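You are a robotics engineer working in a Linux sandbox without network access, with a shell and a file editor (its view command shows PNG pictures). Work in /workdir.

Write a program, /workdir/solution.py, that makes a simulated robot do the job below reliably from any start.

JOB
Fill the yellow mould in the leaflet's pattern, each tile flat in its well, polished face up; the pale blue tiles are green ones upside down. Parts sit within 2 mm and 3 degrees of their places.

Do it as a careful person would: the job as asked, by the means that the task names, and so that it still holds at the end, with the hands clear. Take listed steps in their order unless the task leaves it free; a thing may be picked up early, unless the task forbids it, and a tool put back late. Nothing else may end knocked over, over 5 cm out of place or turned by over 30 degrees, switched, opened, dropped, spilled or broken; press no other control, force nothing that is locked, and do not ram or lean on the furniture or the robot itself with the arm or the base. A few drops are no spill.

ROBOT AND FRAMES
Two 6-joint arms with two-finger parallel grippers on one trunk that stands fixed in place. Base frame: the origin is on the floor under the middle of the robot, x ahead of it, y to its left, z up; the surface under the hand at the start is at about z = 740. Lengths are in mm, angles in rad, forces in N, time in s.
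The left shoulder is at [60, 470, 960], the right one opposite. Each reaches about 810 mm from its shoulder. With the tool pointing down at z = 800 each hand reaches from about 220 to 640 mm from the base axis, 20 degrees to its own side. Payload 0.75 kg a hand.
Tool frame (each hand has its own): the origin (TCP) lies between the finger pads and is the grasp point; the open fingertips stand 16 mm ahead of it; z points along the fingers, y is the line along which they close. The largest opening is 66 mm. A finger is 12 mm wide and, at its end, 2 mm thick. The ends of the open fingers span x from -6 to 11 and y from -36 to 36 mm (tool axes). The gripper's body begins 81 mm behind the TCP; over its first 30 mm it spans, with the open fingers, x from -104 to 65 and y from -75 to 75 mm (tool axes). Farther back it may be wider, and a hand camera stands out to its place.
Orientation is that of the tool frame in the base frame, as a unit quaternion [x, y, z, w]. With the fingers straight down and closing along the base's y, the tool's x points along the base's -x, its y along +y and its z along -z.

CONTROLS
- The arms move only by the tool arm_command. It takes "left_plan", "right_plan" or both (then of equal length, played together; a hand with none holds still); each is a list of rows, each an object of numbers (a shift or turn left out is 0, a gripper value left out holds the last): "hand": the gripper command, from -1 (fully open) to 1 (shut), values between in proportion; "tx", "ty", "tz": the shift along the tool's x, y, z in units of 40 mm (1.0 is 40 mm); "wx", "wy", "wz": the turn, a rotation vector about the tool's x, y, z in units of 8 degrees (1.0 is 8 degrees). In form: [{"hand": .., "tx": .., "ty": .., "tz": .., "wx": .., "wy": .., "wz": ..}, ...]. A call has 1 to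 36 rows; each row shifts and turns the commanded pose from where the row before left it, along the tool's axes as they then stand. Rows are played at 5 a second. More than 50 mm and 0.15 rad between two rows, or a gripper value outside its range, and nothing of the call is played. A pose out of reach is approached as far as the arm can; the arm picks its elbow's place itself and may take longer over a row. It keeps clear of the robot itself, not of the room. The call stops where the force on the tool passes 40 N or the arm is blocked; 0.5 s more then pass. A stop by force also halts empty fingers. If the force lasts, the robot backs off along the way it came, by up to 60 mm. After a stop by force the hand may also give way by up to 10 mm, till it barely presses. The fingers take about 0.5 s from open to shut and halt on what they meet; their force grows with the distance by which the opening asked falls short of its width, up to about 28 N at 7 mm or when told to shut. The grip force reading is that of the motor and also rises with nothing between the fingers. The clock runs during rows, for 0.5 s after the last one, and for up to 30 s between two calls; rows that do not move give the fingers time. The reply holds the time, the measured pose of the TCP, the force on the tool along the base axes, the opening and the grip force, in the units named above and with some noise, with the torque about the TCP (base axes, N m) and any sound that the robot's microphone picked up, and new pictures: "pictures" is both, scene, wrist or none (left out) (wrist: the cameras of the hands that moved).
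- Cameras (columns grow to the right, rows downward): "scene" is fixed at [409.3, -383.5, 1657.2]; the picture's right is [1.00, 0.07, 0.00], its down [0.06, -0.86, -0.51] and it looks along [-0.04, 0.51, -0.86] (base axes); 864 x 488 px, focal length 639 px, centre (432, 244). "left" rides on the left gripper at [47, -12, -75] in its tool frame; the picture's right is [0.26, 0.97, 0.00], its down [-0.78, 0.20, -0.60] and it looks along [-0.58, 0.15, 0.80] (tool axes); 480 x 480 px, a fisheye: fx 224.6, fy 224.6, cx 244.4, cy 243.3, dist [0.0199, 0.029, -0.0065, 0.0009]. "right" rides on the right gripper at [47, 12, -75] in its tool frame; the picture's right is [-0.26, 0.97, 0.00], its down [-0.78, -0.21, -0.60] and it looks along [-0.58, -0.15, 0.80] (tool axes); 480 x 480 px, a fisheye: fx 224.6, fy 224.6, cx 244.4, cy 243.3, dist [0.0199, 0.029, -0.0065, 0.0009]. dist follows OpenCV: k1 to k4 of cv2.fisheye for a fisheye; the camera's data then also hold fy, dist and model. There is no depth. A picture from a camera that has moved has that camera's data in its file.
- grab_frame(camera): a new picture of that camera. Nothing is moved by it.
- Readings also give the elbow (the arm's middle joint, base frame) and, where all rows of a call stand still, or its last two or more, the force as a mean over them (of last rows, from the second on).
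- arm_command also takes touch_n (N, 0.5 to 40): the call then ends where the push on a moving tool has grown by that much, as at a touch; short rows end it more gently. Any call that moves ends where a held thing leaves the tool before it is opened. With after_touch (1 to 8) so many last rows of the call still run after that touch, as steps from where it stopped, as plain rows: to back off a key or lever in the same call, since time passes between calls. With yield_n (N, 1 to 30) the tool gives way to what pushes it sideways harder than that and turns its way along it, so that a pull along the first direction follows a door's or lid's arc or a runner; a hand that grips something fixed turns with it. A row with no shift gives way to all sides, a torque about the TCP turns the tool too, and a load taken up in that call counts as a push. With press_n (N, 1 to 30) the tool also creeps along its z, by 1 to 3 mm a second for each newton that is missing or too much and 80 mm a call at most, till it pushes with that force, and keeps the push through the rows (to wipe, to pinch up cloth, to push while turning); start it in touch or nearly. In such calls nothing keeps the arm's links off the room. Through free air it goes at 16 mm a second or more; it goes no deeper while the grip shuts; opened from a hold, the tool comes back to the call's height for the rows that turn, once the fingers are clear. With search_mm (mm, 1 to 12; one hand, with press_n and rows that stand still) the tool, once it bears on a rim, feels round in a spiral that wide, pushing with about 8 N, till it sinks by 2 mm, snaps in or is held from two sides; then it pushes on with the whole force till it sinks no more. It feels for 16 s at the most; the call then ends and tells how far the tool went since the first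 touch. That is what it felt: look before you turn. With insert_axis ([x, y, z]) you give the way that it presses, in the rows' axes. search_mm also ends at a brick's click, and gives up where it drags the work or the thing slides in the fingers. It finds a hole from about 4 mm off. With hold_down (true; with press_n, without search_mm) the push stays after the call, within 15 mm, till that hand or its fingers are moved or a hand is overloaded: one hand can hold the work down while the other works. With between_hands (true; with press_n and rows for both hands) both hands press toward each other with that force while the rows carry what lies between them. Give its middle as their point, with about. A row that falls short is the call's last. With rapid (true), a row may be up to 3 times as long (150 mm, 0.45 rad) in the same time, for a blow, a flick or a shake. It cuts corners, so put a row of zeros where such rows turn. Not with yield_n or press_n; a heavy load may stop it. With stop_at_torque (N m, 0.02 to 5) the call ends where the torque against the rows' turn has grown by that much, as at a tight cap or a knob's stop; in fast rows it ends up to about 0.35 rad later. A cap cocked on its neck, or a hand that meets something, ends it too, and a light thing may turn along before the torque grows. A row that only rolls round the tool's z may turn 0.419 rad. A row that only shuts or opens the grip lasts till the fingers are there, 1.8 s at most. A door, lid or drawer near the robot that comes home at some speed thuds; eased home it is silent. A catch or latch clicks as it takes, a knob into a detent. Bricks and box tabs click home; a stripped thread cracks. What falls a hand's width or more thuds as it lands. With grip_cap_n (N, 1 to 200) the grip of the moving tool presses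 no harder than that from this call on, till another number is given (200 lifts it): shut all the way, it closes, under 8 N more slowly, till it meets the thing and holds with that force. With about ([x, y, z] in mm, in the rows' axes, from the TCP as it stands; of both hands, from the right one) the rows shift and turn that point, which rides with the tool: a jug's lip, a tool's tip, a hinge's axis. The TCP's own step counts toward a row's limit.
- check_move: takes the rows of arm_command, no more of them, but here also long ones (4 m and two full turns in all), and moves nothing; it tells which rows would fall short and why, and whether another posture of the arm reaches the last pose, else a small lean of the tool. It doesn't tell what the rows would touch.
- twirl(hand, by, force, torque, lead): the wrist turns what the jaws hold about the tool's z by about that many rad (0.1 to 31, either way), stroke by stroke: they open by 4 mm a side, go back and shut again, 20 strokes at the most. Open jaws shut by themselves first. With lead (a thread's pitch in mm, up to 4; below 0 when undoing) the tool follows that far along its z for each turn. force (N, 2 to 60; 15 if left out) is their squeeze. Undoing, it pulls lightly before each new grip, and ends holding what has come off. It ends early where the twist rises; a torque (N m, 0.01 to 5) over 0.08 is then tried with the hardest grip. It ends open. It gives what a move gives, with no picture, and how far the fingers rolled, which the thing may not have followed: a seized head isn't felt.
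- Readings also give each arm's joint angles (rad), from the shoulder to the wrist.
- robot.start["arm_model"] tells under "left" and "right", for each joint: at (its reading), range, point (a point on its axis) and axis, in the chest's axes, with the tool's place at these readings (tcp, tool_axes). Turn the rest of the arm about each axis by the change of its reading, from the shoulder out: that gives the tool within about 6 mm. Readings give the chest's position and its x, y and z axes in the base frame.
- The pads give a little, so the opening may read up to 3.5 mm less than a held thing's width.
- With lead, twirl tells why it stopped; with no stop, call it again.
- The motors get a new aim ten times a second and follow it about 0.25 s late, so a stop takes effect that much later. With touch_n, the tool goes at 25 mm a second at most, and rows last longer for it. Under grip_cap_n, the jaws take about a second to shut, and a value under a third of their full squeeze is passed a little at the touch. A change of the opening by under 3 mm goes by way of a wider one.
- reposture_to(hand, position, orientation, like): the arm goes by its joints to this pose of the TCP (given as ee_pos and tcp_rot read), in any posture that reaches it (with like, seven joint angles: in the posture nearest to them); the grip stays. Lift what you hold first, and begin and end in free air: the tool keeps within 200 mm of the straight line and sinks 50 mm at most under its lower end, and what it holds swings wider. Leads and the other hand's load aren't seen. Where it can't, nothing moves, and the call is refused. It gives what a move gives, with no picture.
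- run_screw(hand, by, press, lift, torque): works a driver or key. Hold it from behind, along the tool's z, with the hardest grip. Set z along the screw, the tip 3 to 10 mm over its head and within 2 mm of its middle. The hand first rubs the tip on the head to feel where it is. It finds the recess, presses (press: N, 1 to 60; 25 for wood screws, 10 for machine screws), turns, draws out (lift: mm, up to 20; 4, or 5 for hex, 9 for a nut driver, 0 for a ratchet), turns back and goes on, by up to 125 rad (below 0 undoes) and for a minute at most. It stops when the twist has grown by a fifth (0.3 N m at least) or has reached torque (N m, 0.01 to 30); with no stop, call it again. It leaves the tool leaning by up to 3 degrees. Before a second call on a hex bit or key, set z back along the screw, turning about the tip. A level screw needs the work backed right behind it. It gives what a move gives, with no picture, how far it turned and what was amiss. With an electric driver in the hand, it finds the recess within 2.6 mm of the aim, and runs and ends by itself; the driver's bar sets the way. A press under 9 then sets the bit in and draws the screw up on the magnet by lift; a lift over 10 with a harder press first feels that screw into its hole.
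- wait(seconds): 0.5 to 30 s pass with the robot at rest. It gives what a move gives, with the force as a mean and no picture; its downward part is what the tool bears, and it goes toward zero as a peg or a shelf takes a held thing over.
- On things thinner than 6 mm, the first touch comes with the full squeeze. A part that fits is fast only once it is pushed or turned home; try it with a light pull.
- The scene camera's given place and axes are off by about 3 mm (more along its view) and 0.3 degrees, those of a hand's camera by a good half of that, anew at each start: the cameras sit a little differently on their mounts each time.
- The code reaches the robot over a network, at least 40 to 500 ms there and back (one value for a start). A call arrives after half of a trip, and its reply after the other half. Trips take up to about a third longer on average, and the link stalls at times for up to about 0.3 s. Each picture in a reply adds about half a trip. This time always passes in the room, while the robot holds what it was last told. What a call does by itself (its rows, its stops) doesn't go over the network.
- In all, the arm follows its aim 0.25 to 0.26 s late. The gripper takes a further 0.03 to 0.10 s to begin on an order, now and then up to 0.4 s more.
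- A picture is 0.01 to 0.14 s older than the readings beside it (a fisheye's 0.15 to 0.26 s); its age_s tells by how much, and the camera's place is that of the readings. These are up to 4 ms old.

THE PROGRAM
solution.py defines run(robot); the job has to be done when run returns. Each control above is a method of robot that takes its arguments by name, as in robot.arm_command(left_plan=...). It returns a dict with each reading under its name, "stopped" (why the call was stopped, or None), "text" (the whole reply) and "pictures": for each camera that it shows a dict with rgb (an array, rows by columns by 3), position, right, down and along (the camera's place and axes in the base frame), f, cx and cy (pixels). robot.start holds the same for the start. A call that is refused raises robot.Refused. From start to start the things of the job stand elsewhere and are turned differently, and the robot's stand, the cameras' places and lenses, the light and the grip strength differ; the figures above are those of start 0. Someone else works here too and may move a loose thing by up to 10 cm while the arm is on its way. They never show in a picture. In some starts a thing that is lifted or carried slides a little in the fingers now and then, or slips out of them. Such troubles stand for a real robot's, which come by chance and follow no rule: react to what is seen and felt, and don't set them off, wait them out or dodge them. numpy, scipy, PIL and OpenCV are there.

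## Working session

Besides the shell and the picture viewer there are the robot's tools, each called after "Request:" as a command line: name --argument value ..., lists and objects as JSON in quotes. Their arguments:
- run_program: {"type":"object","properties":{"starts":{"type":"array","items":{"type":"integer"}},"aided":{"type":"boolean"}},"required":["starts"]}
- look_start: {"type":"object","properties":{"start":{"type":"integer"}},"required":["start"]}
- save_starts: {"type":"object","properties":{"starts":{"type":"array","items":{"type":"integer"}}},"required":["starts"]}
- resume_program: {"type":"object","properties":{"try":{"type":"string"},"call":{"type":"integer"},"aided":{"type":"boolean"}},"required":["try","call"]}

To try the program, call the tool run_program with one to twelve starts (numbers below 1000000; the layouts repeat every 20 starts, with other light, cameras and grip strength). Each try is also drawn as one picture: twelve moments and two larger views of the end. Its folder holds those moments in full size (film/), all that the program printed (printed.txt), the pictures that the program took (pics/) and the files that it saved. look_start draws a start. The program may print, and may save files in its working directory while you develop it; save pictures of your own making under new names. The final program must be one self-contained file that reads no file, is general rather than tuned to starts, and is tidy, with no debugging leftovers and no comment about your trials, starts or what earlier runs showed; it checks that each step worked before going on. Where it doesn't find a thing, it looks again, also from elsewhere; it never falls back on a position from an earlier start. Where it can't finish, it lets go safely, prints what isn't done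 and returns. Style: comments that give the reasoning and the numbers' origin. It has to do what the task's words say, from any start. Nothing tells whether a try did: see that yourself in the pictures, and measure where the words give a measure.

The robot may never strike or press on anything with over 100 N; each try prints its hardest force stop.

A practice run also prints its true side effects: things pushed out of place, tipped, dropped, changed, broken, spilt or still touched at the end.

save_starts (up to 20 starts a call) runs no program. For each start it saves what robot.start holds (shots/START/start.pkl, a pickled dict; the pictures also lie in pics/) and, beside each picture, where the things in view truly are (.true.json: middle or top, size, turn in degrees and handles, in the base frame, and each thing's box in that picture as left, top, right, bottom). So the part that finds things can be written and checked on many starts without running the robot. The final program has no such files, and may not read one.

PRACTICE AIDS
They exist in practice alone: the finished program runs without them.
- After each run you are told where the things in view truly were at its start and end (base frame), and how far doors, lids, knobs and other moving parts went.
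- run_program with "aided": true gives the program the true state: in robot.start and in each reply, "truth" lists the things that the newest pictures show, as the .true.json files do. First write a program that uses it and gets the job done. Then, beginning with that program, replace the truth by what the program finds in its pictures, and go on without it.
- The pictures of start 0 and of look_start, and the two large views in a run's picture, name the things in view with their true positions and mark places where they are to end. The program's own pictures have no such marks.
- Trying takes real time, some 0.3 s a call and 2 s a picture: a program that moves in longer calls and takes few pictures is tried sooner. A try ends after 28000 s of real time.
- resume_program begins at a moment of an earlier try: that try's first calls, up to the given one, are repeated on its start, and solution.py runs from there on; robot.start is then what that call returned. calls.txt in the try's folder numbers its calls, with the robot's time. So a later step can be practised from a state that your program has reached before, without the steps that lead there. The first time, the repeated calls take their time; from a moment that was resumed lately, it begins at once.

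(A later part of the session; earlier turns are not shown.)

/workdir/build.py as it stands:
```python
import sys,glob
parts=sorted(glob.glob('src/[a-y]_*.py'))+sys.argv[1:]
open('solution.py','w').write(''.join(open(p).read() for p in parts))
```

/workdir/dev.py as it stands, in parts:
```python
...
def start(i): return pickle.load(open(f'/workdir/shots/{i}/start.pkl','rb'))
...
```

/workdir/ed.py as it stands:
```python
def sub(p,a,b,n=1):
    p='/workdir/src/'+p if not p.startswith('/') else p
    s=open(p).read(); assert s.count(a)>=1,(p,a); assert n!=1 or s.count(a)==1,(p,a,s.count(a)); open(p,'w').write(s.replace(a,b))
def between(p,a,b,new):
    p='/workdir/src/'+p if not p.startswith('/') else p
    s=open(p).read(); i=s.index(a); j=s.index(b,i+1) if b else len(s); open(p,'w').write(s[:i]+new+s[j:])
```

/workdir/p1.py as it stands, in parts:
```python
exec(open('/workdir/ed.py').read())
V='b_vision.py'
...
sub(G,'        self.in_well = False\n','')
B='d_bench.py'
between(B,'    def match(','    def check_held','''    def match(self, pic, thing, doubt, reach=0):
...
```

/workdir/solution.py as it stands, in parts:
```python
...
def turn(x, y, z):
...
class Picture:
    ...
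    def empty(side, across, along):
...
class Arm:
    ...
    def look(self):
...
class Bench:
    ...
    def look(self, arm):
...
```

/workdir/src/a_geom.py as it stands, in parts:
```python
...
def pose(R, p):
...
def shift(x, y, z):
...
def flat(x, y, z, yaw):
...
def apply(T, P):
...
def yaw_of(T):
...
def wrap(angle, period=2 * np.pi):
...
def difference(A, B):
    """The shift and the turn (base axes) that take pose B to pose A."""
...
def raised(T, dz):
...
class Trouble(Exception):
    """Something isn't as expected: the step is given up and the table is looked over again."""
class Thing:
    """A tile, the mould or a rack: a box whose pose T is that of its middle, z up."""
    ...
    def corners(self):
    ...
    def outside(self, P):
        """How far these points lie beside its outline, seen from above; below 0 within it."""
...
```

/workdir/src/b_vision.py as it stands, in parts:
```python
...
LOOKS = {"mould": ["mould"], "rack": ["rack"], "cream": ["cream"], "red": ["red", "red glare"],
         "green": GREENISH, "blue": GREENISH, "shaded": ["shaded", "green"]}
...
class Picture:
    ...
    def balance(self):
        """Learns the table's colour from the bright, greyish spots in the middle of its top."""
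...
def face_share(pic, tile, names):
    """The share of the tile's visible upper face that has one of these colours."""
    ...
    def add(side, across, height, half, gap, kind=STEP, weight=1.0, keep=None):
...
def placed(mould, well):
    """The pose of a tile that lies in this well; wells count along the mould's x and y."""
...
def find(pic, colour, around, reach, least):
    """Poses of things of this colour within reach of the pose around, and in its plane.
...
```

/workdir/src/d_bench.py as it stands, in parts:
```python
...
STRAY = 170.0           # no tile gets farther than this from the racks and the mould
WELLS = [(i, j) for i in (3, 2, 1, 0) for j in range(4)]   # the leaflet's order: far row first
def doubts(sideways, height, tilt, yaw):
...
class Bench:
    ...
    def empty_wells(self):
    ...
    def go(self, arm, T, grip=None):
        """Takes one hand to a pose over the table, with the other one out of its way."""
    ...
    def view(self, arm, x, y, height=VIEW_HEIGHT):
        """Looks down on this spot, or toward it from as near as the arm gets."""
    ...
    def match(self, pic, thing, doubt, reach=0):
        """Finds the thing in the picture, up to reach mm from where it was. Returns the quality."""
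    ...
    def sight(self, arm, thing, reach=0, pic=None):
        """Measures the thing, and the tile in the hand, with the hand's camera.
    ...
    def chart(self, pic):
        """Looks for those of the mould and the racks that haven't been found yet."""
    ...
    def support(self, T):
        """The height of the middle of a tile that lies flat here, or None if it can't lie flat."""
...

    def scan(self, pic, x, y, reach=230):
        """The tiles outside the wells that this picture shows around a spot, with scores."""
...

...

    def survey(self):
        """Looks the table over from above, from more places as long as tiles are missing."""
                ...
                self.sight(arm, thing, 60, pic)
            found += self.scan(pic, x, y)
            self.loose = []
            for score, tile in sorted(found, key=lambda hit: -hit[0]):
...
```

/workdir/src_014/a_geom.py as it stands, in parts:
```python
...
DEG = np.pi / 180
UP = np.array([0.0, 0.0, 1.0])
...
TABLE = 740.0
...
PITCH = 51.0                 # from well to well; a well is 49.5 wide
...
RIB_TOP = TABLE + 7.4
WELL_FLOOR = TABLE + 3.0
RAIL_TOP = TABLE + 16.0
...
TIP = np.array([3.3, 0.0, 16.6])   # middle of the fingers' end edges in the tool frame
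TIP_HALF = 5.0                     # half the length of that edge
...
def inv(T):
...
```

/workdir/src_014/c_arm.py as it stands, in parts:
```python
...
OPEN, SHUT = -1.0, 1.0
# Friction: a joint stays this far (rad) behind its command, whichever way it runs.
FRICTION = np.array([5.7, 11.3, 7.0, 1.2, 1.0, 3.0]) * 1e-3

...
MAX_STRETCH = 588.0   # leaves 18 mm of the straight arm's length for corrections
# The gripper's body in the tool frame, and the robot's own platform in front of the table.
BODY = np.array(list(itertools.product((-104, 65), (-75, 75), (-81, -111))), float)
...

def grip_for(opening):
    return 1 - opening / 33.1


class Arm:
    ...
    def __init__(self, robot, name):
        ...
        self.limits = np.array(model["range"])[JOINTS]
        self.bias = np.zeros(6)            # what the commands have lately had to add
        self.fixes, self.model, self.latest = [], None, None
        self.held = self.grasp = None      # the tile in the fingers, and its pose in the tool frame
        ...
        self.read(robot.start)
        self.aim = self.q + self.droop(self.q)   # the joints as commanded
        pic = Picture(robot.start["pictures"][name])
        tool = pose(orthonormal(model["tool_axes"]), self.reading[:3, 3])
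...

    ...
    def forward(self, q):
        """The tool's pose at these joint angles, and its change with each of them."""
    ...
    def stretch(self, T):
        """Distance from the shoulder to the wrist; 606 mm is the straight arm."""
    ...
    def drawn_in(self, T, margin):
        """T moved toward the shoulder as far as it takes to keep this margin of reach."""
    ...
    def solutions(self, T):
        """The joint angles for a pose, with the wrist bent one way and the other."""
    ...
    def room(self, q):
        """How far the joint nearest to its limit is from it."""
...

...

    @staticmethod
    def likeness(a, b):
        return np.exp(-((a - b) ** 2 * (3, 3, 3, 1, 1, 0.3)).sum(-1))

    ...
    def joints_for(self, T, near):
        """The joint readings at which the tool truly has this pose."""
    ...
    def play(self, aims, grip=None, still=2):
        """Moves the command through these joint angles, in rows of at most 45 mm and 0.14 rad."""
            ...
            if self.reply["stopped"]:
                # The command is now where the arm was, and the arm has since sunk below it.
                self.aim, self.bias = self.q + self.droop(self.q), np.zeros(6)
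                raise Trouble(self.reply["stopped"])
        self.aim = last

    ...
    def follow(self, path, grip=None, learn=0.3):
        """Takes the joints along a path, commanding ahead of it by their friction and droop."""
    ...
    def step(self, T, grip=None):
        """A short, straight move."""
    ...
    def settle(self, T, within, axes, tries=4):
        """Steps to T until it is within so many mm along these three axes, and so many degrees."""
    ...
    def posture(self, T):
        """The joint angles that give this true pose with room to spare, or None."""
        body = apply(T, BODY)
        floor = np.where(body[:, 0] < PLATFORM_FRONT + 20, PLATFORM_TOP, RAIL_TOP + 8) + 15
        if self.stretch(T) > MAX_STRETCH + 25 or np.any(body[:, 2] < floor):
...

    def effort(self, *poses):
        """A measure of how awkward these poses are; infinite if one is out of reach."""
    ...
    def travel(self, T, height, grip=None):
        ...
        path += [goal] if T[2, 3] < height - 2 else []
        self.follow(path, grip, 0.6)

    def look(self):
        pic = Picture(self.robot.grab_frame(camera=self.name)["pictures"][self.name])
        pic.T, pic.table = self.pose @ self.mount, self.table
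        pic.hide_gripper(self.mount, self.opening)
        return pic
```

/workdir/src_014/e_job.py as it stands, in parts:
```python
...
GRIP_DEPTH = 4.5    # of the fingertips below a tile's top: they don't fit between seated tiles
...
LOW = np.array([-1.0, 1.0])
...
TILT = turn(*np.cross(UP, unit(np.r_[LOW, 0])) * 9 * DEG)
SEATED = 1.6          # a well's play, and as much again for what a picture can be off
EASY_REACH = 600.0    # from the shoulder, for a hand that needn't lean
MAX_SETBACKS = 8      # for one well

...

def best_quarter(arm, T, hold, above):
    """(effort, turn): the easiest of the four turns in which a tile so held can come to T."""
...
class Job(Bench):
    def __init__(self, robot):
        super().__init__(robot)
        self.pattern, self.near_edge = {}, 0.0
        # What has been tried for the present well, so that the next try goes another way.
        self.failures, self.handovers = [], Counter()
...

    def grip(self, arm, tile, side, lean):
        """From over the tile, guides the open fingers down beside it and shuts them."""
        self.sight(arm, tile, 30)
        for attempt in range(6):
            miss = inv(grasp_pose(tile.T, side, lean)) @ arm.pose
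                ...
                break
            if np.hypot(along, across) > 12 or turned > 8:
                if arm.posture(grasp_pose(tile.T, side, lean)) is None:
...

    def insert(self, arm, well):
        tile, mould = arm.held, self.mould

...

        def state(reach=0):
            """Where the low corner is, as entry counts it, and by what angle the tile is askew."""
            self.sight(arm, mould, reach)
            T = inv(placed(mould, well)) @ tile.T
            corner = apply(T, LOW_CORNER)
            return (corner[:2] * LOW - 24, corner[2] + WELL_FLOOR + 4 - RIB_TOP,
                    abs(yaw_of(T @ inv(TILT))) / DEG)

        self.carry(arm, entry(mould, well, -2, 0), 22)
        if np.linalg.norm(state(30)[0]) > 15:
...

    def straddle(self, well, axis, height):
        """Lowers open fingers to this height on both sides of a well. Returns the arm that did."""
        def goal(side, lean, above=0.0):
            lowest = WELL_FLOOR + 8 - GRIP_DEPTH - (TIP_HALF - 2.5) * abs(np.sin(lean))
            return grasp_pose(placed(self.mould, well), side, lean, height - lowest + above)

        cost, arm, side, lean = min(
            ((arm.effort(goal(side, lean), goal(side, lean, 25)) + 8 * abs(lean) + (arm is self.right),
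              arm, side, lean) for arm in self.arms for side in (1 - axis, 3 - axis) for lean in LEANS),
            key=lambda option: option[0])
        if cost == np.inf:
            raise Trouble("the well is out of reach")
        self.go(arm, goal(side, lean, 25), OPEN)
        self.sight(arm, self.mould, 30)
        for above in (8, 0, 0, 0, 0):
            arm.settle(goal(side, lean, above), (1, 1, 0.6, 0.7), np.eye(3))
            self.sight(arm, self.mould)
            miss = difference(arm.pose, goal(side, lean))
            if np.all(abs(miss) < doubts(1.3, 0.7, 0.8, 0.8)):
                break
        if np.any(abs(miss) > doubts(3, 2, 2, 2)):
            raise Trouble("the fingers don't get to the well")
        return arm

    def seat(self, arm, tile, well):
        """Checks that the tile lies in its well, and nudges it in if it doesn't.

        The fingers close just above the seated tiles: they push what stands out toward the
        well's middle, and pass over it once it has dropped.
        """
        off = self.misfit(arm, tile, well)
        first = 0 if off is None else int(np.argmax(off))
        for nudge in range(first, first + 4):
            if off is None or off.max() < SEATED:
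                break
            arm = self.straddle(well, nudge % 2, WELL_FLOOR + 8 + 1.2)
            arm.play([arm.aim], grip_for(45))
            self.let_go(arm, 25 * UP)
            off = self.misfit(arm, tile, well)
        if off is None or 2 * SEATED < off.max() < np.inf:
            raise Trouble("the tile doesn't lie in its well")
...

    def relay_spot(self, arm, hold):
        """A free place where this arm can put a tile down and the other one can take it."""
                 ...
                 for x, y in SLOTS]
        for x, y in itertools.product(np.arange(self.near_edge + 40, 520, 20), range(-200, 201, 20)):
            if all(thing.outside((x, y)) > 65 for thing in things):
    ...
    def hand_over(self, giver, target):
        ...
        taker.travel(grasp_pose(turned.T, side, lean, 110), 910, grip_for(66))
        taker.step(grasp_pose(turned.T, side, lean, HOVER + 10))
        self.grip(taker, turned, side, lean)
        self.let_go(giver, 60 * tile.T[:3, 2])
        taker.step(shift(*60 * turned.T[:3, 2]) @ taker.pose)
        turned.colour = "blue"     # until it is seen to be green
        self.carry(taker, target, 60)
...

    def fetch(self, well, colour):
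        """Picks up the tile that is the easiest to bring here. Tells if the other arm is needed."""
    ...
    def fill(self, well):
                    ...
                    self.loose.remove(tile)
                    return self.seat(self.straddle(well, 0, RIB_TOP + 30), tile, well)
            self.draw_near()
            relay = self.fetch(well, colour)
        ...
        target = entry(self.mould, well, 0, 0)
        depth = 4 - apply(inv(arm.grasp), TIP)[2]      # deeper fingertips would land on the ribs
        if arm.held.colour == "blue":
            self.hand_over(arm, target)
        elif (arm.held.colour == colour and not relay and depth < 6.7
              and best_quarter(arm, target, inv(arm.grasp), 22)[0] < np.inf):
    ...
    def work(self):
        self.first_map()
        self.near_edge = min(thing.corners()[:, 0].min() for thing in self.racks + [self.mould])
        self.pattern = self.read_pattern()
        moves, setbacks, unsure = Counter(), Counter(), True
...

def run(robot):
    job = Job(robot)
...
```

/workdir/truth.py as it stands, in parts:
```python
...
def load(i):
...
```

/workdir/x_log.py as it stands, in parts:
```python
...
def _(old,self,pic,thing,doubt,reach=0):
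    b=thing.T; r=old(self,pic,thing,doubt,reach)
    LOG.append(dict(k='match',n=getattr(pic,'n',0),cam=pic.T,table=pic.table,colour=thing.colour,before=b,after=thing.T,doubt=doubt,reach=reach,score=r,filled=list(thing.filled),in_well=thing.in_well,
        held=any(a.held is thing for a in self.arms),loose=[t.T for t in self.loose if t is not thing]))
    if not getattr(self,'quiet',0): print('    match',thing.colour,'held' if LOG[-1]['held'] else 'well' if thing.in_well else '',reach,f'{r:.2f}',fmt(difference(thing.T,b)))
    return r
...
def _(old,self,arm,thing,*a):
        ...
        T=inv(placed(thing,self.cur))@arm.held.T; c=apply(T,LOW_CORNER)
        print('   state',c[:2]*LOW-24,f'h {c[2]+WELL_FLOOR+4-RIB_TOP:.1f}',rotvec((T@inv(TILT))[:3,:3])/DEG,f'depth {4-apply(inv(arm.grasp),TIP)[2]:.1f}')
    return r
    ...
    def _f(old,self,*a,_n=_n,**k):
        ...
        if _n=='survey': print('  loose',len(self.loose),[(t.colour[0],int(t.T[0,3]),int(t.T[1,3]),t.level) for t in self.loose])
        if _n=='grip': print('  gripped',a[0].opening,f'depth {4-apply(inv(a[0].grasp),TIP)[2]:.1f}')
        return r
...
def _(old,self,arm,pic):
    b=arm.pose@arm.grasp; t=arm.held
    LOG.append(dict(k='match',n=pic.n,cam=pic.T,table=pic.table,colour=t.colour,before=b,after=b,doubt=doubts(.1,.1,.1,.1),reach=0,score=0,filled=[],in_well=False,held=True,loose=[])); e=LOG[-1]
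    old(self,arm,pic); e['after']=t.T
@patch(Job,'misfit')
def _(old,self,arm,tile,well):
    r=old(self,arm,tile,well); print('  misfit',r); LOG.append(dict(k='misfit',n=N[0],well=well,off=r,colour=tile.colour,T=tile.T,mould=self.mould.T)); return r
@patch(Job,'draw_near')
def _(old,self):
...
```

```bash
cd /workdir && python3 - <<'E'
exec(open('/workdir/ed.py').read())
# ---- arms
between('c_arm.py',"# The gripper's body in the tool frame","def grip_for",'''# The gripper's body and the outside of its open fingers in the tool frame, and the robot's own
# platform in front of the table. The robot bends any move that would bring them together.
BODY = np.array(list(itertools.product((-104, 65), (-75, 75), (-81, -111))), float)
FINGERS = np.array([(x, side * y, z) for x in (-15, 15) for side in (-1, 1)
                    for y, z in np.linspace((36, 16), (75, -72), 6)])
PLATFORM_FRONT, PLATFORM_TOP = 170.0, 833.0


def clear_of_platform(T):
    x, _, z = apply(T, np.vstack([BODY, FINGERS])).T
    return np.all((x > PLATFORM_FRONT + 12) | (z > PLATFORM_TOP + 12))


''')
between('c_arm.py',"        body = apply(T, BODY)\n        floor","    def effort",'''        if self.stretch(T) > MAX_STRETCH + 25 or apply(T, BODY)[:, 2].min() < RAIL_TOP + 23:
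            return None
        q = wrap(self.joints_for(T, self.solutions(T)[0]))
        read = self.forward(q)[0]
        roomy = self.room(q) > 0.15 and q[4] > 0.25   # a straight wrist swings wildly
        clear = clear_of_platform(T) and clear_of_platform(read)
        return q if roomy and clear and self.stretch(read) < MAX_STRETCH else None

''')
sub('c_arm.py',"""                # The command is now where the arm was, and the arm has since sunk below it.
                self.aim, self.bias = self.q + self.droop(self.q), np.zeros(6)
                raise""","""                self.restart()
                raise""")
sub('c_arm.py',"""    @staticmethod
    def droop(q):""","""    def restart(self):
        \"\"\"After a move that the robot cut short or bent, its command is where the arm hangs from.\"\"\"
        self.aim, self.bias = self.q + self.droop(self.q), np.zeros(6)

    @staticmethod
    def droop(q):""")
sub('c_arm.py',"""        self.bias = np.zeros(6)            # what the commands have lately had to add
""","")
sub('c_arm.py',"""        self.aim = self.q + self.droop(self.q)   # the joints as commanded
""","""        self.aim = self.bias = None        # the joints as commanded; what that lately had to add
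        self.restart()
""")
sub('c_arm.py',"""        self.follow(path, grip, 0.6)
""","""        self.follow(path, grip, 0.6)
        for _ in range(2):
            if abs(goal - self.q).max() > 0.05:     # more than friction and droop explain
                self.restart()
                self.follow([goal])
""")
sub('c_arm.py',"[5.7, 11.3, 7.0, 1.2, 1.0, 3.0]","[4.8, 12.2, 7.0, 1.2, 1.0, 3.0]")
E
cat truth.py; sed -n 1,40p t49.py
```

```text
import json, numpy as np
def load(i):
    T={}
    for c in ('scene','left','right'):
        for t in json.load(open(f'/workdir/shots/{i}/pics/000_{c}.true.json'))['things']:
            T[tuple(t['centre'])]=t
    T=list(T.values())
    return [t for t in T if 'mould' in t['name']][0],[t for t in T if 'tile' in t['name']]
# cache of all mould matches
exec(open('/workdir/rv.py').read())
out=[]
for d in sorted(glob.glob('/workdir/runs/014*')):
    if d[-1]=='2': continue
    L=pickle.load(open(d+'/log.pkl','rb'))
    for n in sorted({e['n'] for e in L if e['k']=='match' and e['colour']=='mould'}):
        p=picof(d,L,n); es=[e for e in L if e['k']=='match' and e['n']==n]
        h=[e for e in es if e['held']]; e=[e for e in es if e['colour']=='mould'][0]; p.T=e['cam']
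        if h: p.hide(thingof(h[-1]))
        out.append((d.split('start')[-1],e,dict(rgb=p.rgb.astype(np.uint8),T=p.T,table=p.table,usable=p.usable.astype(np.uint8),focal=p.focal,centre=p.centre,dist=p.dist)))
pickle.dump(out,open('moulds.pkl','wb')); print(len(out))
```

```bash
cd /workdir && cat > t56.py <<'E'
exec(open('/workdir/dev.py').read())
class R: pass
for i in range(20):
    r=R(); r.start=start(i); j=Job(r)
    pic=Picture(r.start['pictures']['scene']); pic.balance(); j.chart(pic)
    m=j.mould
    W=np.array([placed(m,w)[:2,3] for w in WELLS])
    c=[min((j.best_lean(a,entry(m,w,0,0))[0],a.name[0]) for a in j.arms) for w in WELLS]
    print(i,m.T[:2,3].round(),round(yaw_of(m.T)/DEG),'minx',round(W[:,0].min()),'edge',round(min(t.corners()[:,0].min() for t in j.racks+[m])),round(max(t.corners()[:,0].max() for t in j.racks+[m])),' '.join(f'{x:.0f}{a}' for x,a in c))
E
time python3 t56.py
```

```text
0 [413. 212.] 7 minx 327 edge 276 639 1l 1l 1l 1l 1l 1l 1l 1l 1l 1l 1l 1l 1l 1l 1l 1l
1 [493. 102.] 8 minx 407 edge 257 635 infl 7l 1l 1l 7l 1l 1l 1l 1l 1l 1l 1l 1l 1l 1l 1l
2 [371.  59.] -8 minx 284 edge 246 601 2r 1l 1l 1l 1r 1l 1l 1l 0r 1l 1l 1l 0r 1l 1l 1l
3 [550. 116.] 44 minx 442 edge 343 709 50l 7l 0l 0l 25l 4l 0l 0l 25l 4l 0l 0l 25l 4l 0l 0l
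4 [433. 109.] -3 minx 352 edge 214 606 4l 1l 1l 1l 1l 1l 1l 1l 1l 1l 1l 1l 1l 1l 1l 1l
5 [519. -11.] 3 minx 438 edge 293 697 infl infl infl 27l 11r 66r 27l 4l 2r 10r 4l 1l 1r 1r 1l 1l
6 [547.  98.] -14 minx 454 edge 365 711 infl 50l 19l 12l 19l 7l 4l 1l 2l 1l 0l 0l 1l 1l 0l 0l
7 [419. 123.] -2 minx 341 edge 288 661 1l 1l 1l 1l 1l 1l 1l 1l 1l 1l 1l 1l 1l 1l 1l 1l
8 [399. 113.] -16 minx 304 edge 217 595 1l 1l 0l 0l 1l 1l 0l 0l 1l 1l 1l 0l 1l 1l 1l 0l
9 [412. 107.] 7 minx 326 edge 229 605 2l 1l 1l 1l 1l 1l 1l 1l 1l 1l 1l 1l 0l 0l 1l 1l
10 [463.  86.] 38 minx 356 edge 309 713 9l 0l 0l 0l 5l 0l 0l 0l 4l 0l 0l 0l 1r 0l 0l 0l
11 [342. 210.] -8 minx 255 edge 217 608 1l 1l 0l 0l 1l 1l 0l 0l 1l 1l 1l 0l 1l 1l 1l 0l
12 [427. 238.] 3 minx 346 edge 263 608 1l 1l 0l 0l 1l 1l 1l 0l 1l 1l 1l 0l 1l 1l 1l 1l
13 [496. 205.] 25 minx 394 edge 308 701 3l 1l 1l 1l 1l 1l 1l 1l 0l 1l 1l 1l 0l 0l 0l 1l
14 [411. 213.] -2 minx 331 edge 203 580 1l 1l 0l 0l 1l 1l 0l 0l 1l 1l 1l 0l 1l 1l 1l 1l
15 [409.  19.] 4 minx 328 edge 208 572 5r 5l 1l 1l 1r 1l 1l 1l 1r 1l 1l 1l 1l 0l 0l 1l
16 [424. 197.] -7 minx 339 edge 262 639 1l 0l 0l 0l 1l 1l 0l 0l 1l 1l 0l 0l 1l 1l 1l 0l
17 [402. 101.] 3 minx 322 edge 243 596 1l 1l 1l 1l 1l 1l 1l 1l 1l 1l 1l 1l 0l 1l 1l 1lTraceback (most recent call last):
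  File "/workdir/t56.py", line 7, in <module>
    W=np.array([placed(m,w)[:2,3] for w in WELLS])
                ~~~~~~^^^^^
  File "/workdir/src/b_vision.py", line 270, in placed
    return mould.T @ shift(*(np.array(well) - 1.5) * PITCH, WELL_FLOOR - TABLE)
           ^^^^^^^
AttributeError: 'NoneType' object has no attribute 'T'

real	1m12.377s
user	0m49.682s
sys	0m3.281s
```

```bash
cd /workdir && python3 - <<'E'
import cv2,json,numpy as np
from truth import load
ims=[cv2.imread(f'shots/{i}/pics/000_scene.png') for i in (11,18,2,19)]
cv2.imwrite('v/a.png',np.vstack([np.hstack(ims[:2]),np.hstack(ims[2:])]))
for i in (11,18,19):
    m,t=load(i); print(i,m)
names=set()
for i in range(20):
  for c in ('scene','left','right'):
    for t in json.load(open(f'/workdir/shots/{i}/pics/000_{c}.true.json'))['things']: names.add(t['name'])
print(names)
E
```

```text
11 {'name': 'sample mould', 'centre': [334.0, 215.0, 744.0], 'size': [220.0, 220.0, 8.0], 'yaw': -8.0, 'tilt': 0, 'foot_top_z': [740.0, 748.0], 'box': [337, 0, 512, 188]}
18 {'name': 'sample mould', 'centre': [346.0, 148.0, 744.0], 'size': [220.0, 220.0, 8.0], 'yaw': -104.0, 'tilt': 0, 'foot_top_z': [740.0, 748.0], 'box': [336, 0, 511, 181]}
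19 {'name': 'sample mould', 'centre': [431.0, 146.0, 744.0], 'size': [220.0, 220.0, 8.0], 'yaw': -84.0, 'tilt': 0, 'foot_top_z': [740.0, 748.0], 'box': [336, 56, 469, 202]}
{'cream mosaic tile', 'green mosaic tile', 'sample mould', 'red mosaic tile'}
```

View /workdir/v/a.png

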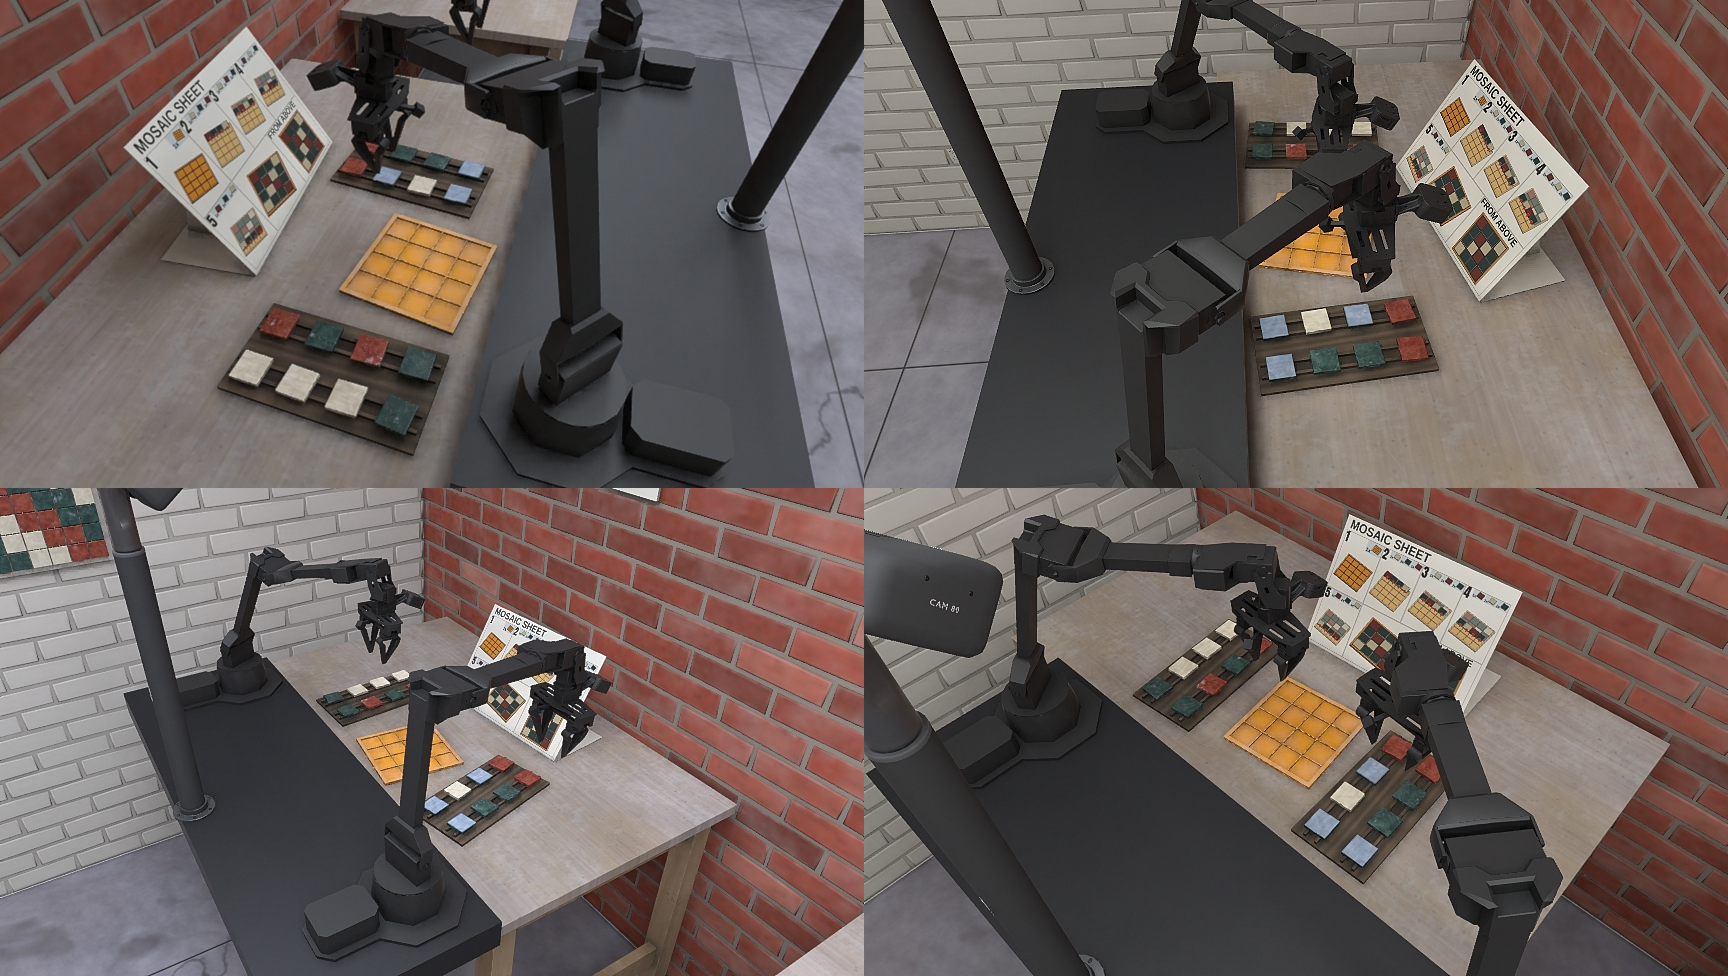

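```bash
cd /workdir && python3 - <<'E'
exec(open('/workdir/ed.py').read())
f='e_job.py'
sub(f,"""SEATED = 1.6          # a well's play, and as much again for what a picture can be off
EASY_REACH = 600.0    # from the shoulder, for a hand that needn't lean
""","""MAX_DEPTH = 7.5       # deeper fingertips land on the ribs before that corner is in
EASY_REACH = 600.0    # from the shoulder, for a hand that needn't lean
EASY_NEAR = 300.0     # the least x at which the hand clears the platform however it is turned
""")
sub(f,'''def best_quarter(arm''','''def grip_depth(arm):
    """How far below the held tile's top the fingertips reach."""
    return 4 - apply(inv(arm.grasp), TIP + [(-TIP_HALF, 0, 0), (TIP_HALF, 0, 0)])[:, 2].min()


def best_quarter(arm''')
sub(f,"""        self.pattern, self.near_edge = {}, 0.0
""","""        self.pattern, self.doubtful = {}, set()
        self.x_range = None      # of the racks and the mould: so far, the table is free to use
""")
sub(f,'''    def grip(self, arm, tile, side, lean):
        """From over the tile, guides the open fingers down beside it and shuts them."""
        self.sight(arm, tile, 30)
        for attempt in range(6):''','''    def grip(self, arm, tile, side, lean, reach=30):
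        """From over the tile, guides the open fingers down beside it and shuts them."""
        self.sight(arm, tile, reach)
        for attempt in range(6):''')
sub(f,"if np.hypot(along, across) > 12 or turned > 8:","if np.hypot(along, across) > 12 or turned > 8 or high > HOVER + 12:")
between(f,"        self.carry(arm, entry(mould, well, -2, 0), 22)","    def straddle",'''        self.carry(arm, entry(mould, well, -2, 0), 70)    # high enough to see most of the mould
        if np.linalg.norm(state(30)[0]) > 15:
            move(-2, 30, (3, 3, 3, 2))
            state(10)
        move(-2.3, 12, 0, 1)
        for _ in range(8):
            move(-2.3, 3.5, (1.5, 1.5, 1.8, 0.6))
            sideways, height, askew = state()
            if abs(sideways + 2.3).max() > 2.0 or height > 7 or askew > 1.0:
                continue
            move(-2.0, -2.8, (9, 9, 1.0, 9))
            for _ in range(2):
                move(1.5, -3.3, (1.3, 1.3, 1.2, 9))
                sideways, height, askew = state()
                # The walls stop the corner at 0.75; one that is farther or higher rides on a rib.
                if height > -1.4 or sideways.max() > 1.8 or askew > 1.6:
                    break
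                if sideways.min() > -1.0:
                    self.let_go(arm, 25 * UP)
                    return self.seat(arm, tile, well)
            arm.step(raised(arm.pose, 3.5 - height))
        raise Trouble("the tile doesn't go into its well")

    def stands_out(self, arm, well):
        """For the mould's x and y: whether the tile in this well may rest on a rib that way.

        The camera looks from the side of the low corner, which is in, across the tile.
        """
        mould, T = self.mould, arm.pose
        side = np.sign(mould.T[:3, :2] @ LOW @ T[:3, 1])
        ray, eye = T[:3, :3] @ (-0.05, -0.3 * side, 1), apply(T, arm.mount[:3, 3])
        spot = apply(placed(mould, well), 4 * UP)
        T = arm.drawn_in(shift(*spot - eye + ray * (eye - spot)[2] / ray[2]) @ T, -5)
        if clear_of_platform(T):
            arm.step(T)
        pic, tile = self.sight(arm, mould, 10), mould.filled[well]
        tile.T = placed(mould, well)
        if face_share(pic, tile, ["mould"]) > 0.15:
            raise Trouble("the tile isn't in its well")
        sides = sides_in_place(pic, tile.T)
        return np.fmin(sides[:2], sides[2:]) != 1

''')
between(f,"    def straddle","    def relay_spot",'''    def straddle(self, well, axis, height):
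        """Lowers open fingers to this height on both sides of a well, along the mould's x or y.

        Returns the arm that did, or None if neither reaches.
        """
        def goal(side, lean, above=0.0):
            lowest = WELL_FLOOR + 8 - GRIP_DEPTH - (TIP_HALF - 2.5) * abs(np.sin(lean))
            return grasp_pose(placed(self.mould, well), side, lean, height - lowest + above)

        def cost(arm, side, lean):
            effort = arm.effort(goal(side, lean), goal(side, lean, 25))
            return effort + 8 * abs(lean) + (arm is self.right)

        options = itertools.product(self.arms, (1 - axis, 3 - axis), LEANS)
        arm, side, lean = min(options, key=lambda option: cost(*option))
        if cost(arm, side, lean) == np.inf:
            return None
        self.go(arm, goal(side, lean, 70), OPEN)
        self.sight(arm, self.mould, 30)
        for above in (10, 0, 0, 0, 0):
            arm.settle(goal(side, lean, above), (1, 1, 0.6, 0.7), np.eye(3))
            self.sight(arm, self.mould)
            miss = difference(arm.pose, goal(side, lean))
            if np.all(abs(miss) < doubts(1.3, 0.7, 0.8, 0.8)):
                break
        if np.any(abs(miss) > doubts(3, 2, 2, 2)):
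            raise Trouble("the fingers don't get to the well")
        return arm

    def pinch(self, arm, opening):
        """Closes the fingers this far. The robot may report that what they met has given way."""
        with suppress(Trouble):
            arm.play([arm.aim], grip_for(opening))

    def seat(self, arm, tile, well):
        """Checks that the tile lies in its well, and nudges it in if it doesn't.

        The fingers close just above the seated tiles: they push what stands out toward the
        well's middle, and pass over it once it has dropped. With no arm given, they do so at once.
        """
        self.mould.filled[well] = tile
        try:
            out = self.stands_out(arm, well) if arm else np.ones(2, bool)
            for _ in range(2):
                if not out.any():
                    break
                for axis in np.argsort(~out):
                    if nudging := self.straddle(well, axis, WELL_FLOOR + 8 + 1.2):
                        arm = nudging
                        self.pinch(arm, 45)
                        self.let_go(arm, 25 * UP)
                if arm is None:
                    raise Trouble("the well is out of reach")
                out = self.stands_out(arm, well)
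        except Trouble:
            del self.mould.filled[well]
            raise
        self.doubtful = self.doubtful | {well} if out.any() else self.doubtful - {well}
        self.failures, self.handovers = [], Counter()

    def shift_mould(self):
        """Slides the mould if its empty wells are too far or too near for a steady hand."""
        mould = self.mould
        wells = np.array([placed(mould, well)[:2, 3] for well in self.empty_wells()])
        corners = mould.corners()[[0, 2, 6, 4], :2]
        rim = np.vstack([np.linspace(a, b, 12) for a, b in zip(corners, np.roll(corners, 1, 0))])

        def strain(way):      # the tile's tilt suits the left arm
            far = np.min([np.linalg.norm(wells + way - arm.shoulder[:2], axis=1)
                          + 35 * (arm is self.right) for arm in self.arms], axis=0).max()
            return max(far - EASY_REACH, 0) + 2 * max(EASY_NEAR - (wells + way)[:, 0].min(), 0)

        def free(way):
            P = np.vstack([rim + share * way for share in (0.3, 0.6, 1)])
            return (all(thing.outside(P).min() > 18 for thing in self.racks + self.loose)
                    and self.x_range[0] - 17 < P[:, 0].min() and P[:, 0].max() < self.x_range[1] + 17)

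        stay = np.zeros(2)
        if strain(stay) < 45:
            return
        ways = map(np.array, itertools.product(range(-150, 61, 10), range(-80, 121, 10)))
        way = min([stay, *filter(free, ways)], key=lambda way: strain(way) + 0.1 * np.hypot(*way))
        row = 0 if way[0] < 0 else 3      # drawn by its leading row, it follows straight
        if strain(way) > strain(stay) - 20 or any((row, j) in mould.filled for j in range(4)):
            return
        if arm := self.straddle((row, 2), 1, WELL_FLOOR + 1.3):
            self.pinch(arm, PITCH - 2.5)      # a light grip on the ribs beside that well
            start, steps = arm.pose, int(np.hypot(*way) / 25) + 1
            for share in np.linspace(0, 1, steps + 1)[1:]:
                arm.step(shift(*share * way, 0) @ start)
            mould.T = shift(*way, 0) @ mould.T
            self.let_go(arm, 25 * UP)
            self.sight(arm, mould, 60, self.view(arm, *mould.T[:2, 3]))

''')
sub(f,'''        def state(reach=0):
            """Where the low corner is, as entry counts it, and by what angle the tile is askew."""
            self.sight(arm, mould, reach)
''','''        def state(reach=0):
            """Where the low corner is, as entry counts it, and by what angle the tile is askew."""
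            self.sight(arm, mould, reach)
            if grip_depth(arm) > MAX_DEPTH + 0.5:
                raise Trouble("the tile has slid up between the fingers")
''')
sub(f,"np.arange(self.near_edge + 40, 520, 20)","np.arange(self.x_range[0] + 40, 520, 20)")
sub(f,"""        taker.step(grasp_pose(turned.T, side, lean, HOVER + 10))
        self.grip(taker, turned, side, lean)""","""        taker.step(grasp_pose(turned.T, side, lean, 55))
        self.grip(taker, turned, side, lean, 40)""")
sub(f,"return self.seat(self.straddle(well, 0, RIB_TOP + 30), tile, well)","return self.seat(None, tile, well)")
sub(f,"self.draw_near()","self.shift_mould()")
sub(f,"        depth = 4 - apply(inv(arm.grasp), TIP)[2]      # deeper fingertips would land on the ribs\n","")
sub(f,"and depth < 6.7","and grip_depth(arm) < MAX_DEPTH")
sub(f,"""        self.near_edge = min(thing.corners()[:, 0].min() for thing in self.racks + [self.mould])
""","""        xs = np.concatenate([thing.corners()[:, 0] for thing in self.racks + [self.mould]])
        self.x_range = xs.min(), xs.max()
""")
# ---- phantoms
f='d_bench.py'
between(f,"    def scan(","    def survey",'''    def is_seated(self, pic, tile, clear):
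        """Whether a find is really a seated tile of its colour; if unclear, parts of several."""
        eye, grid = pic.T[:3, 3], np.argwhere(np.ones((5, 5))) * 10 - 20
        rays = apply(tile.T, np.c_[grid, np.full(25, 4)]) - eye
        behind = apply(inv(self.mould.T), eye + rays * (WELL_FLOOR + 8 - eye[2]) / rays[:, 2:])
        alike = [np.all(behind[:, :2] // PITCH + 2 == well, axis=1).mean()
                 for well, seated in self.mould.filled.items()
                 if LOOKS[seated.colour] == LOOKS[tile.colour]]
        return (max(alike, default=0) if clear else sum(alike)) > 0.75

    def scan(self, pic, x, y, reach=230):
        """The tiles outside the wells that this picture shows around a spot, with scores."""
        eye, found = pic.T[:3, 3], []

        def at(T, height):
            return pose(T[:3, :3], eye + (height - eye[2]) / (T[2, 3] - eye[2]) * (T[:3, 3] - eye))

        for colour in ("red", "blue", "cream"):
            for score, T in find(pic, colour, flat(x, y, RAIL_TOP, 0), reach, 0.55)[:12]:
                levels = [h for h in (RAIL_TOP + 4, TABLE + 4) if self.support(at(T, h)) == h]
                tile = Thing(colour, at(T, levels[0] if levels else RIB_TOP + 6))
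                tile.level = levels[0] if levels else None
                near = min(thing.outside(tile.T[:3, 3]) for thing in self.racks + [self.mould])
                if near > STRAY or self.is_seated(pic, tile, True):
                    continue
                doubt = doubts(3, 0.3, 0.3, 4) if levels else doubts(4, 5, 8, 6)
                fitted = self.match(pic, tile, doubt)
                # On a rack nothing else has a tile's colour; elsewhere the edges have to agree.
                if (score + fitted > (0.75 if tile.level == RAIL_TOP + 4 else 1.35)
                        and not self.is_seated(pic, tile, fitted > 0.9)):
                    found.append((score + fitted, tile))
        return found

''')
sub(f,"""            found += self.scan(pic, x, y)
""","""            # What lies on the mould can be told from what lies in it only from straight above.
            found += [(score, tile) for score, tile in self.scan(pic, x, y)
                      if thing is self.mould or self.mould.outside(tile.T[:3, 3]) > 10]
""")
f='/workdir/x_log.py'
sub(f,",in_well=thing.in_well,",",")
sub(f,"else 'well' if thing.in_well else ''","else ''")
sub(f,"in_well=False,","")
between(f,"@patch(Job,'misfit')","@patch(Job,'draw_near')",'''@patch(Job,'stands_out')
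def _(old,self,arm,well):
    r=old(self,arm,well); print('  misfit',r.astype(int),SIDES[0]); tile=self.mould.filled[well]; LOG.append(dict(k='misfit',n=N[0],well=well,off=r,colour=tile.colour,T=tile.T,mould=self.mould.T)); return r
SIDES=['']
_sip=sides_in_place
def sides_in_place(*a):
    s=_sip(*a); SIDES[0]=''.join('.' if np.isnan(x) else str(int(x)) for x in s); return s
@patch(Arm,'restart')
def _(old,arm):
    if arm.aim is not None: print('  restart',(arm.aim-arm.droop(arm.q)-arm.q)*1e3)
    old(arm)
''')
sub(f,"'draw_near'","'shift_mould'")
sub(f,"depth {4-apply(inv(arm.grasp),TIP)[2]:.1f}","depth {grip_depth(arm):.1f}")
sub(f,"depth {4-apply(inv(a[0].grasp),TIP)[2]:.1f}","depth {grip_depth(a[0]):.1f}")
E
grep -n "check_all" -A12 src/e_job.py | sed -n 1,60p
```

```text
433:    def check_all(self):
434-        """A last look at the whole mould: a well that shows another colour counts as empty."""
435-        pic = self.sight(self.left, self.mould, 60, self.view(self.left, *self.mould.T[:2, 3]))
436-        for well, tile in list(self.mould.filled.items()):
437-            tile.T = placed(self.mould, well)
438-            wrong = [name for name in ("mould", "red", "green") if name != tile.colour]
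439-            if face_share(pic, tile, wrong) > 0.5:
440-                del self.mould.filled[well]
441-                raise Trouble("a well doesn't show its tile")
442-
443-    def work(self):
444-        self.first_map()
445-        xs = np.concatenate([thing.corners()[:, 0] for thing in self.racks + [self.mould]])
--
457:                    return self.check_all()
458-                if moves[well] > 2 * MAX_SETBACKS:
459-                    raise Trouble("the tile doesn't get to its well")
460-                self.fill(well)
461-            except (Trouble, self.robot.Refused) as trouble:
462-                print("trouble:", trouble)
463-                setbacks[well] += 1
464-                unsure = True
465-                if setbacks[well] > MAX_SETBACKS:
466-                    raise
467-
468-    def withdraw(self):
469-        """Leaves the hands empty and clear of the work."""
```

```bash
cd /workdir && python3 - <<'E'
exec(open('/workdir/ed.py').read())
f='e_job.py'
sub(f,'''    def insert(self, arm, well):
''','''    def check_face(self, arm):
        """Finds out afresh which face of a green tile in the fingers is up."""
        arm.held.colour = "blue"
        self.look(arm)
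        if arm.held.colour == "blue":       # tipped a little, a face no longer mirrors the lamp
            arm.step(arm.pose @ turn(0.3, 0, 0))
            self.look(arm)

    def insert(self, arm, well):
''')
sub(f,'''        if np.linalg.norm(state(30)[0]) > 15:''','''        if tile.colour == "green":
            self.check_face(arm)
        if tile.colour != self.pattern[well]:
            return
        if np.linalg.norm(state(30)[0]) > 15:''')
between(f,'''        turned.colour = "blue"     # until''','''    def fetch(''','''        turned.colour = "green"    # this is checked before it goes in

''')
sub(f,'''        """A last look at the whole mould: a well that shows another colour counts as empty."""
''','''        """A last look at the whole mould: a well that shows another colour counts as empty."""
        for well in sorted(self.doubtful):
            self.seat(None, self.mould.filled[well], well)
''')
between(f,"def run(robot):",None,'''def named(wells):
    return ", ".join(f"{4 - i}/{4 - j}" for i, j in wells) + " (row/column from the far left)"


def run(robot):
    job = Job(robot)
    try:
        job.work()
    except (Trouble, robot.Refused) as trouble:
        print(f"Not done: {trouble}. Still to fill: {named(job.empty_wells() if job.mould else WELLS)}")
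    if job.doubtful:
        print(f"These tiles may not lie flat: {named(sorted(job.doubtful))}")
    job.withdraw()
''')
E
grep -n "def hand_over" -A36 src/e_job.py; python3 build.py x_log.py && python3 -m pyflakes solution.py 2>/dev/null | head
```

```text
341:    def hand_over(self, giver, target):
342-        """Turns the held tile over: the other hand takes it from below, across the first grip."""
343-        tile, taker = giver.held, self.other(giver)
344-        lean = self.best_lean(taker, target)[1]
345-        over = turn(np.pi, 0, 0)
346-        facing = shift(400, 0, 910) @ turn(-giver.side * np.pi / 2, 0, 0)
347-        across = int(abs(giver.grasp[1, 1]) > 0.7)
348-        options = []
349-        for roll, side in itertools.product(np.arange(8) * np.pi / 4, (across, across + 2)):
350-            T = facing @ turn(0, 0, roll)
351-            G = grasp_pose(T @ over, side, lean)
352-            effort = giver.effort(T @ inv(giver.grasp)) + taker.effort(G, shift(0, 60 * taker.side, 0) @ G)
353-            effort += 3 * G[0, 0]      # a camera that looks toward the wall sees the tile best
354-            options.append((effort + 2 * self.handovers[roll, side], roll, side))
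355-        effort, roll, side = min(options)
356-        if effort == np.inf:
357-            raise Trouble("the tile can't be handed over")
358-        self.handovers[roll, side] += 1
359-        self.park(taker)
360-        self.parked.clear()
361-        giver.travel(facing @ turn(0, 0, roll) @ inv(giver.grasp), 910)
362-        self.look(giver)
363-        turned = Thing("shaded", tile.T @ over)
364-        turned.level = None
365-        taker.travel(grasp_pose(turned.T, side, lean, 110), 910, grip_for(66))
366-        taker.step(grasp_pose(turned.T, side, lean, 55))
367-        self.grip(taker, turned, side, lean, 40)
368-        self.let_go(giver, 60 * tile.T[:3, 2])
369-        taker.step(shift(*60 * turned.T[:3, 2]) @ taker.pose)
370-        turned.colour = "green"    # this is checked before it goes in
371-
372-    def fetch(self, well, colour):
373-        """Picks up the tile that is the easiest to bring here. Tells if the other arm is needed."""
374-        target = entry(self.mould, well, 0, 0)
375-        options = []
376-        for tile, arm in itertools.product(self.loose, self.arms):
377-            # A tile that has dropped is in the way, and may lie on another one.
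```

```bash
cd /workdir && python3 - <<'E'
exec(open('/workdir/ed.py').read())
f='e_job.py'
sub(f,'''        turned.colour = "green"    # this is checked before it goes in
''','')
sub(f,'''        self.grip(taker, turned, side, lean, 40)
''','''        self.grip(taker, turned, side, lean, 40)
        turned.colour = "green"    # this is checked before it goes in
''')
E
cat > e9.py <<'E'


@patch(Job,'recover')
def _(old,self,**k):
    self.rec=getattr(self,'rec',0)+1
    if self.rec>12: raise Enough
    return old(self,**k)
E
python3 build.py x_log.py e9.py && python3 -c "
import ast;ast.parse(open('solution.py').read())" && cat > t57.py <<'E'
# dry check of shift_mould planning
exec(open('/workdir/dev.py').read())
class R: pass
class Stop(Exception): pass
for i in range(20):
    r=R(); r.start=start(i); j=Job(r)
    pic=Picture(r.start['pictures']['scene']); pic.balance(); j.chart(pic)
    m,_=load(i); j.mould=Thing('mould',flat(*m['centre'],wrap(m['yaw']*DEG,np.pi/2)))
    xs=np.concatenate([t.corners()[:,0] for t in j.racks+[j.mould]]); j.x_range=xs.min(),xs.max()
    def st(well,axis,h):
        f=sys._getframe(1); print(i,len(j.racks),well,f.f_locals['way'],round(f.f_locals['strain'](np.zeros(2))),round(f.f_locals['strain'](f.f_locals['way'])))
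    j.straddle=st; j.shift_mould()
E
python3 t57.py
```

```text
1 2 (0, 2) [-60  50] 75 0
2 2 (3, 2) [30 50] 57 1
3 2 (0, 2) [-60  10] 91 35
5 2 (0, 2) [-130  -20] 131 21
6 2 (0, 2) [-50  80] 110 20
11 2 (3, 2) [60  0] 105 0
18 1 (3, 2) [50  0] 93 0
```

```bash
cd /workdir && python3 - <<'E'
exec(open('/workdir/ed.py').read())
f='e_job.py'
sub(f,"return max(far - EASY_REACH, 0) + 2 * max(EASY_NEAR - (wells + way)[:, 0].min(), 0)","return max(far - EASY_REACH, 2 * (EASY_NEAR - (wells + way)[:, 0].min()), 0)")
sub(f,"range(-150, 61, 10)","range(-150, 41, 10)")
E
python3 t57.py; python3 build.py x_log.py e9.py
```

```text
1 2 (0, 2) [-60  50] 75 0
2 2 (3, 2) [30 50] 49 1
3 2 (0, 2) [-60  10] 91 35
5 2 (0, 2) [-130  -20] 131 21
6 2 (0, 2) [-50  80] 110 20
11 2 (3, 2) [40  0] 105 25
18 1 (3, 2) [40  0] 93 13
```

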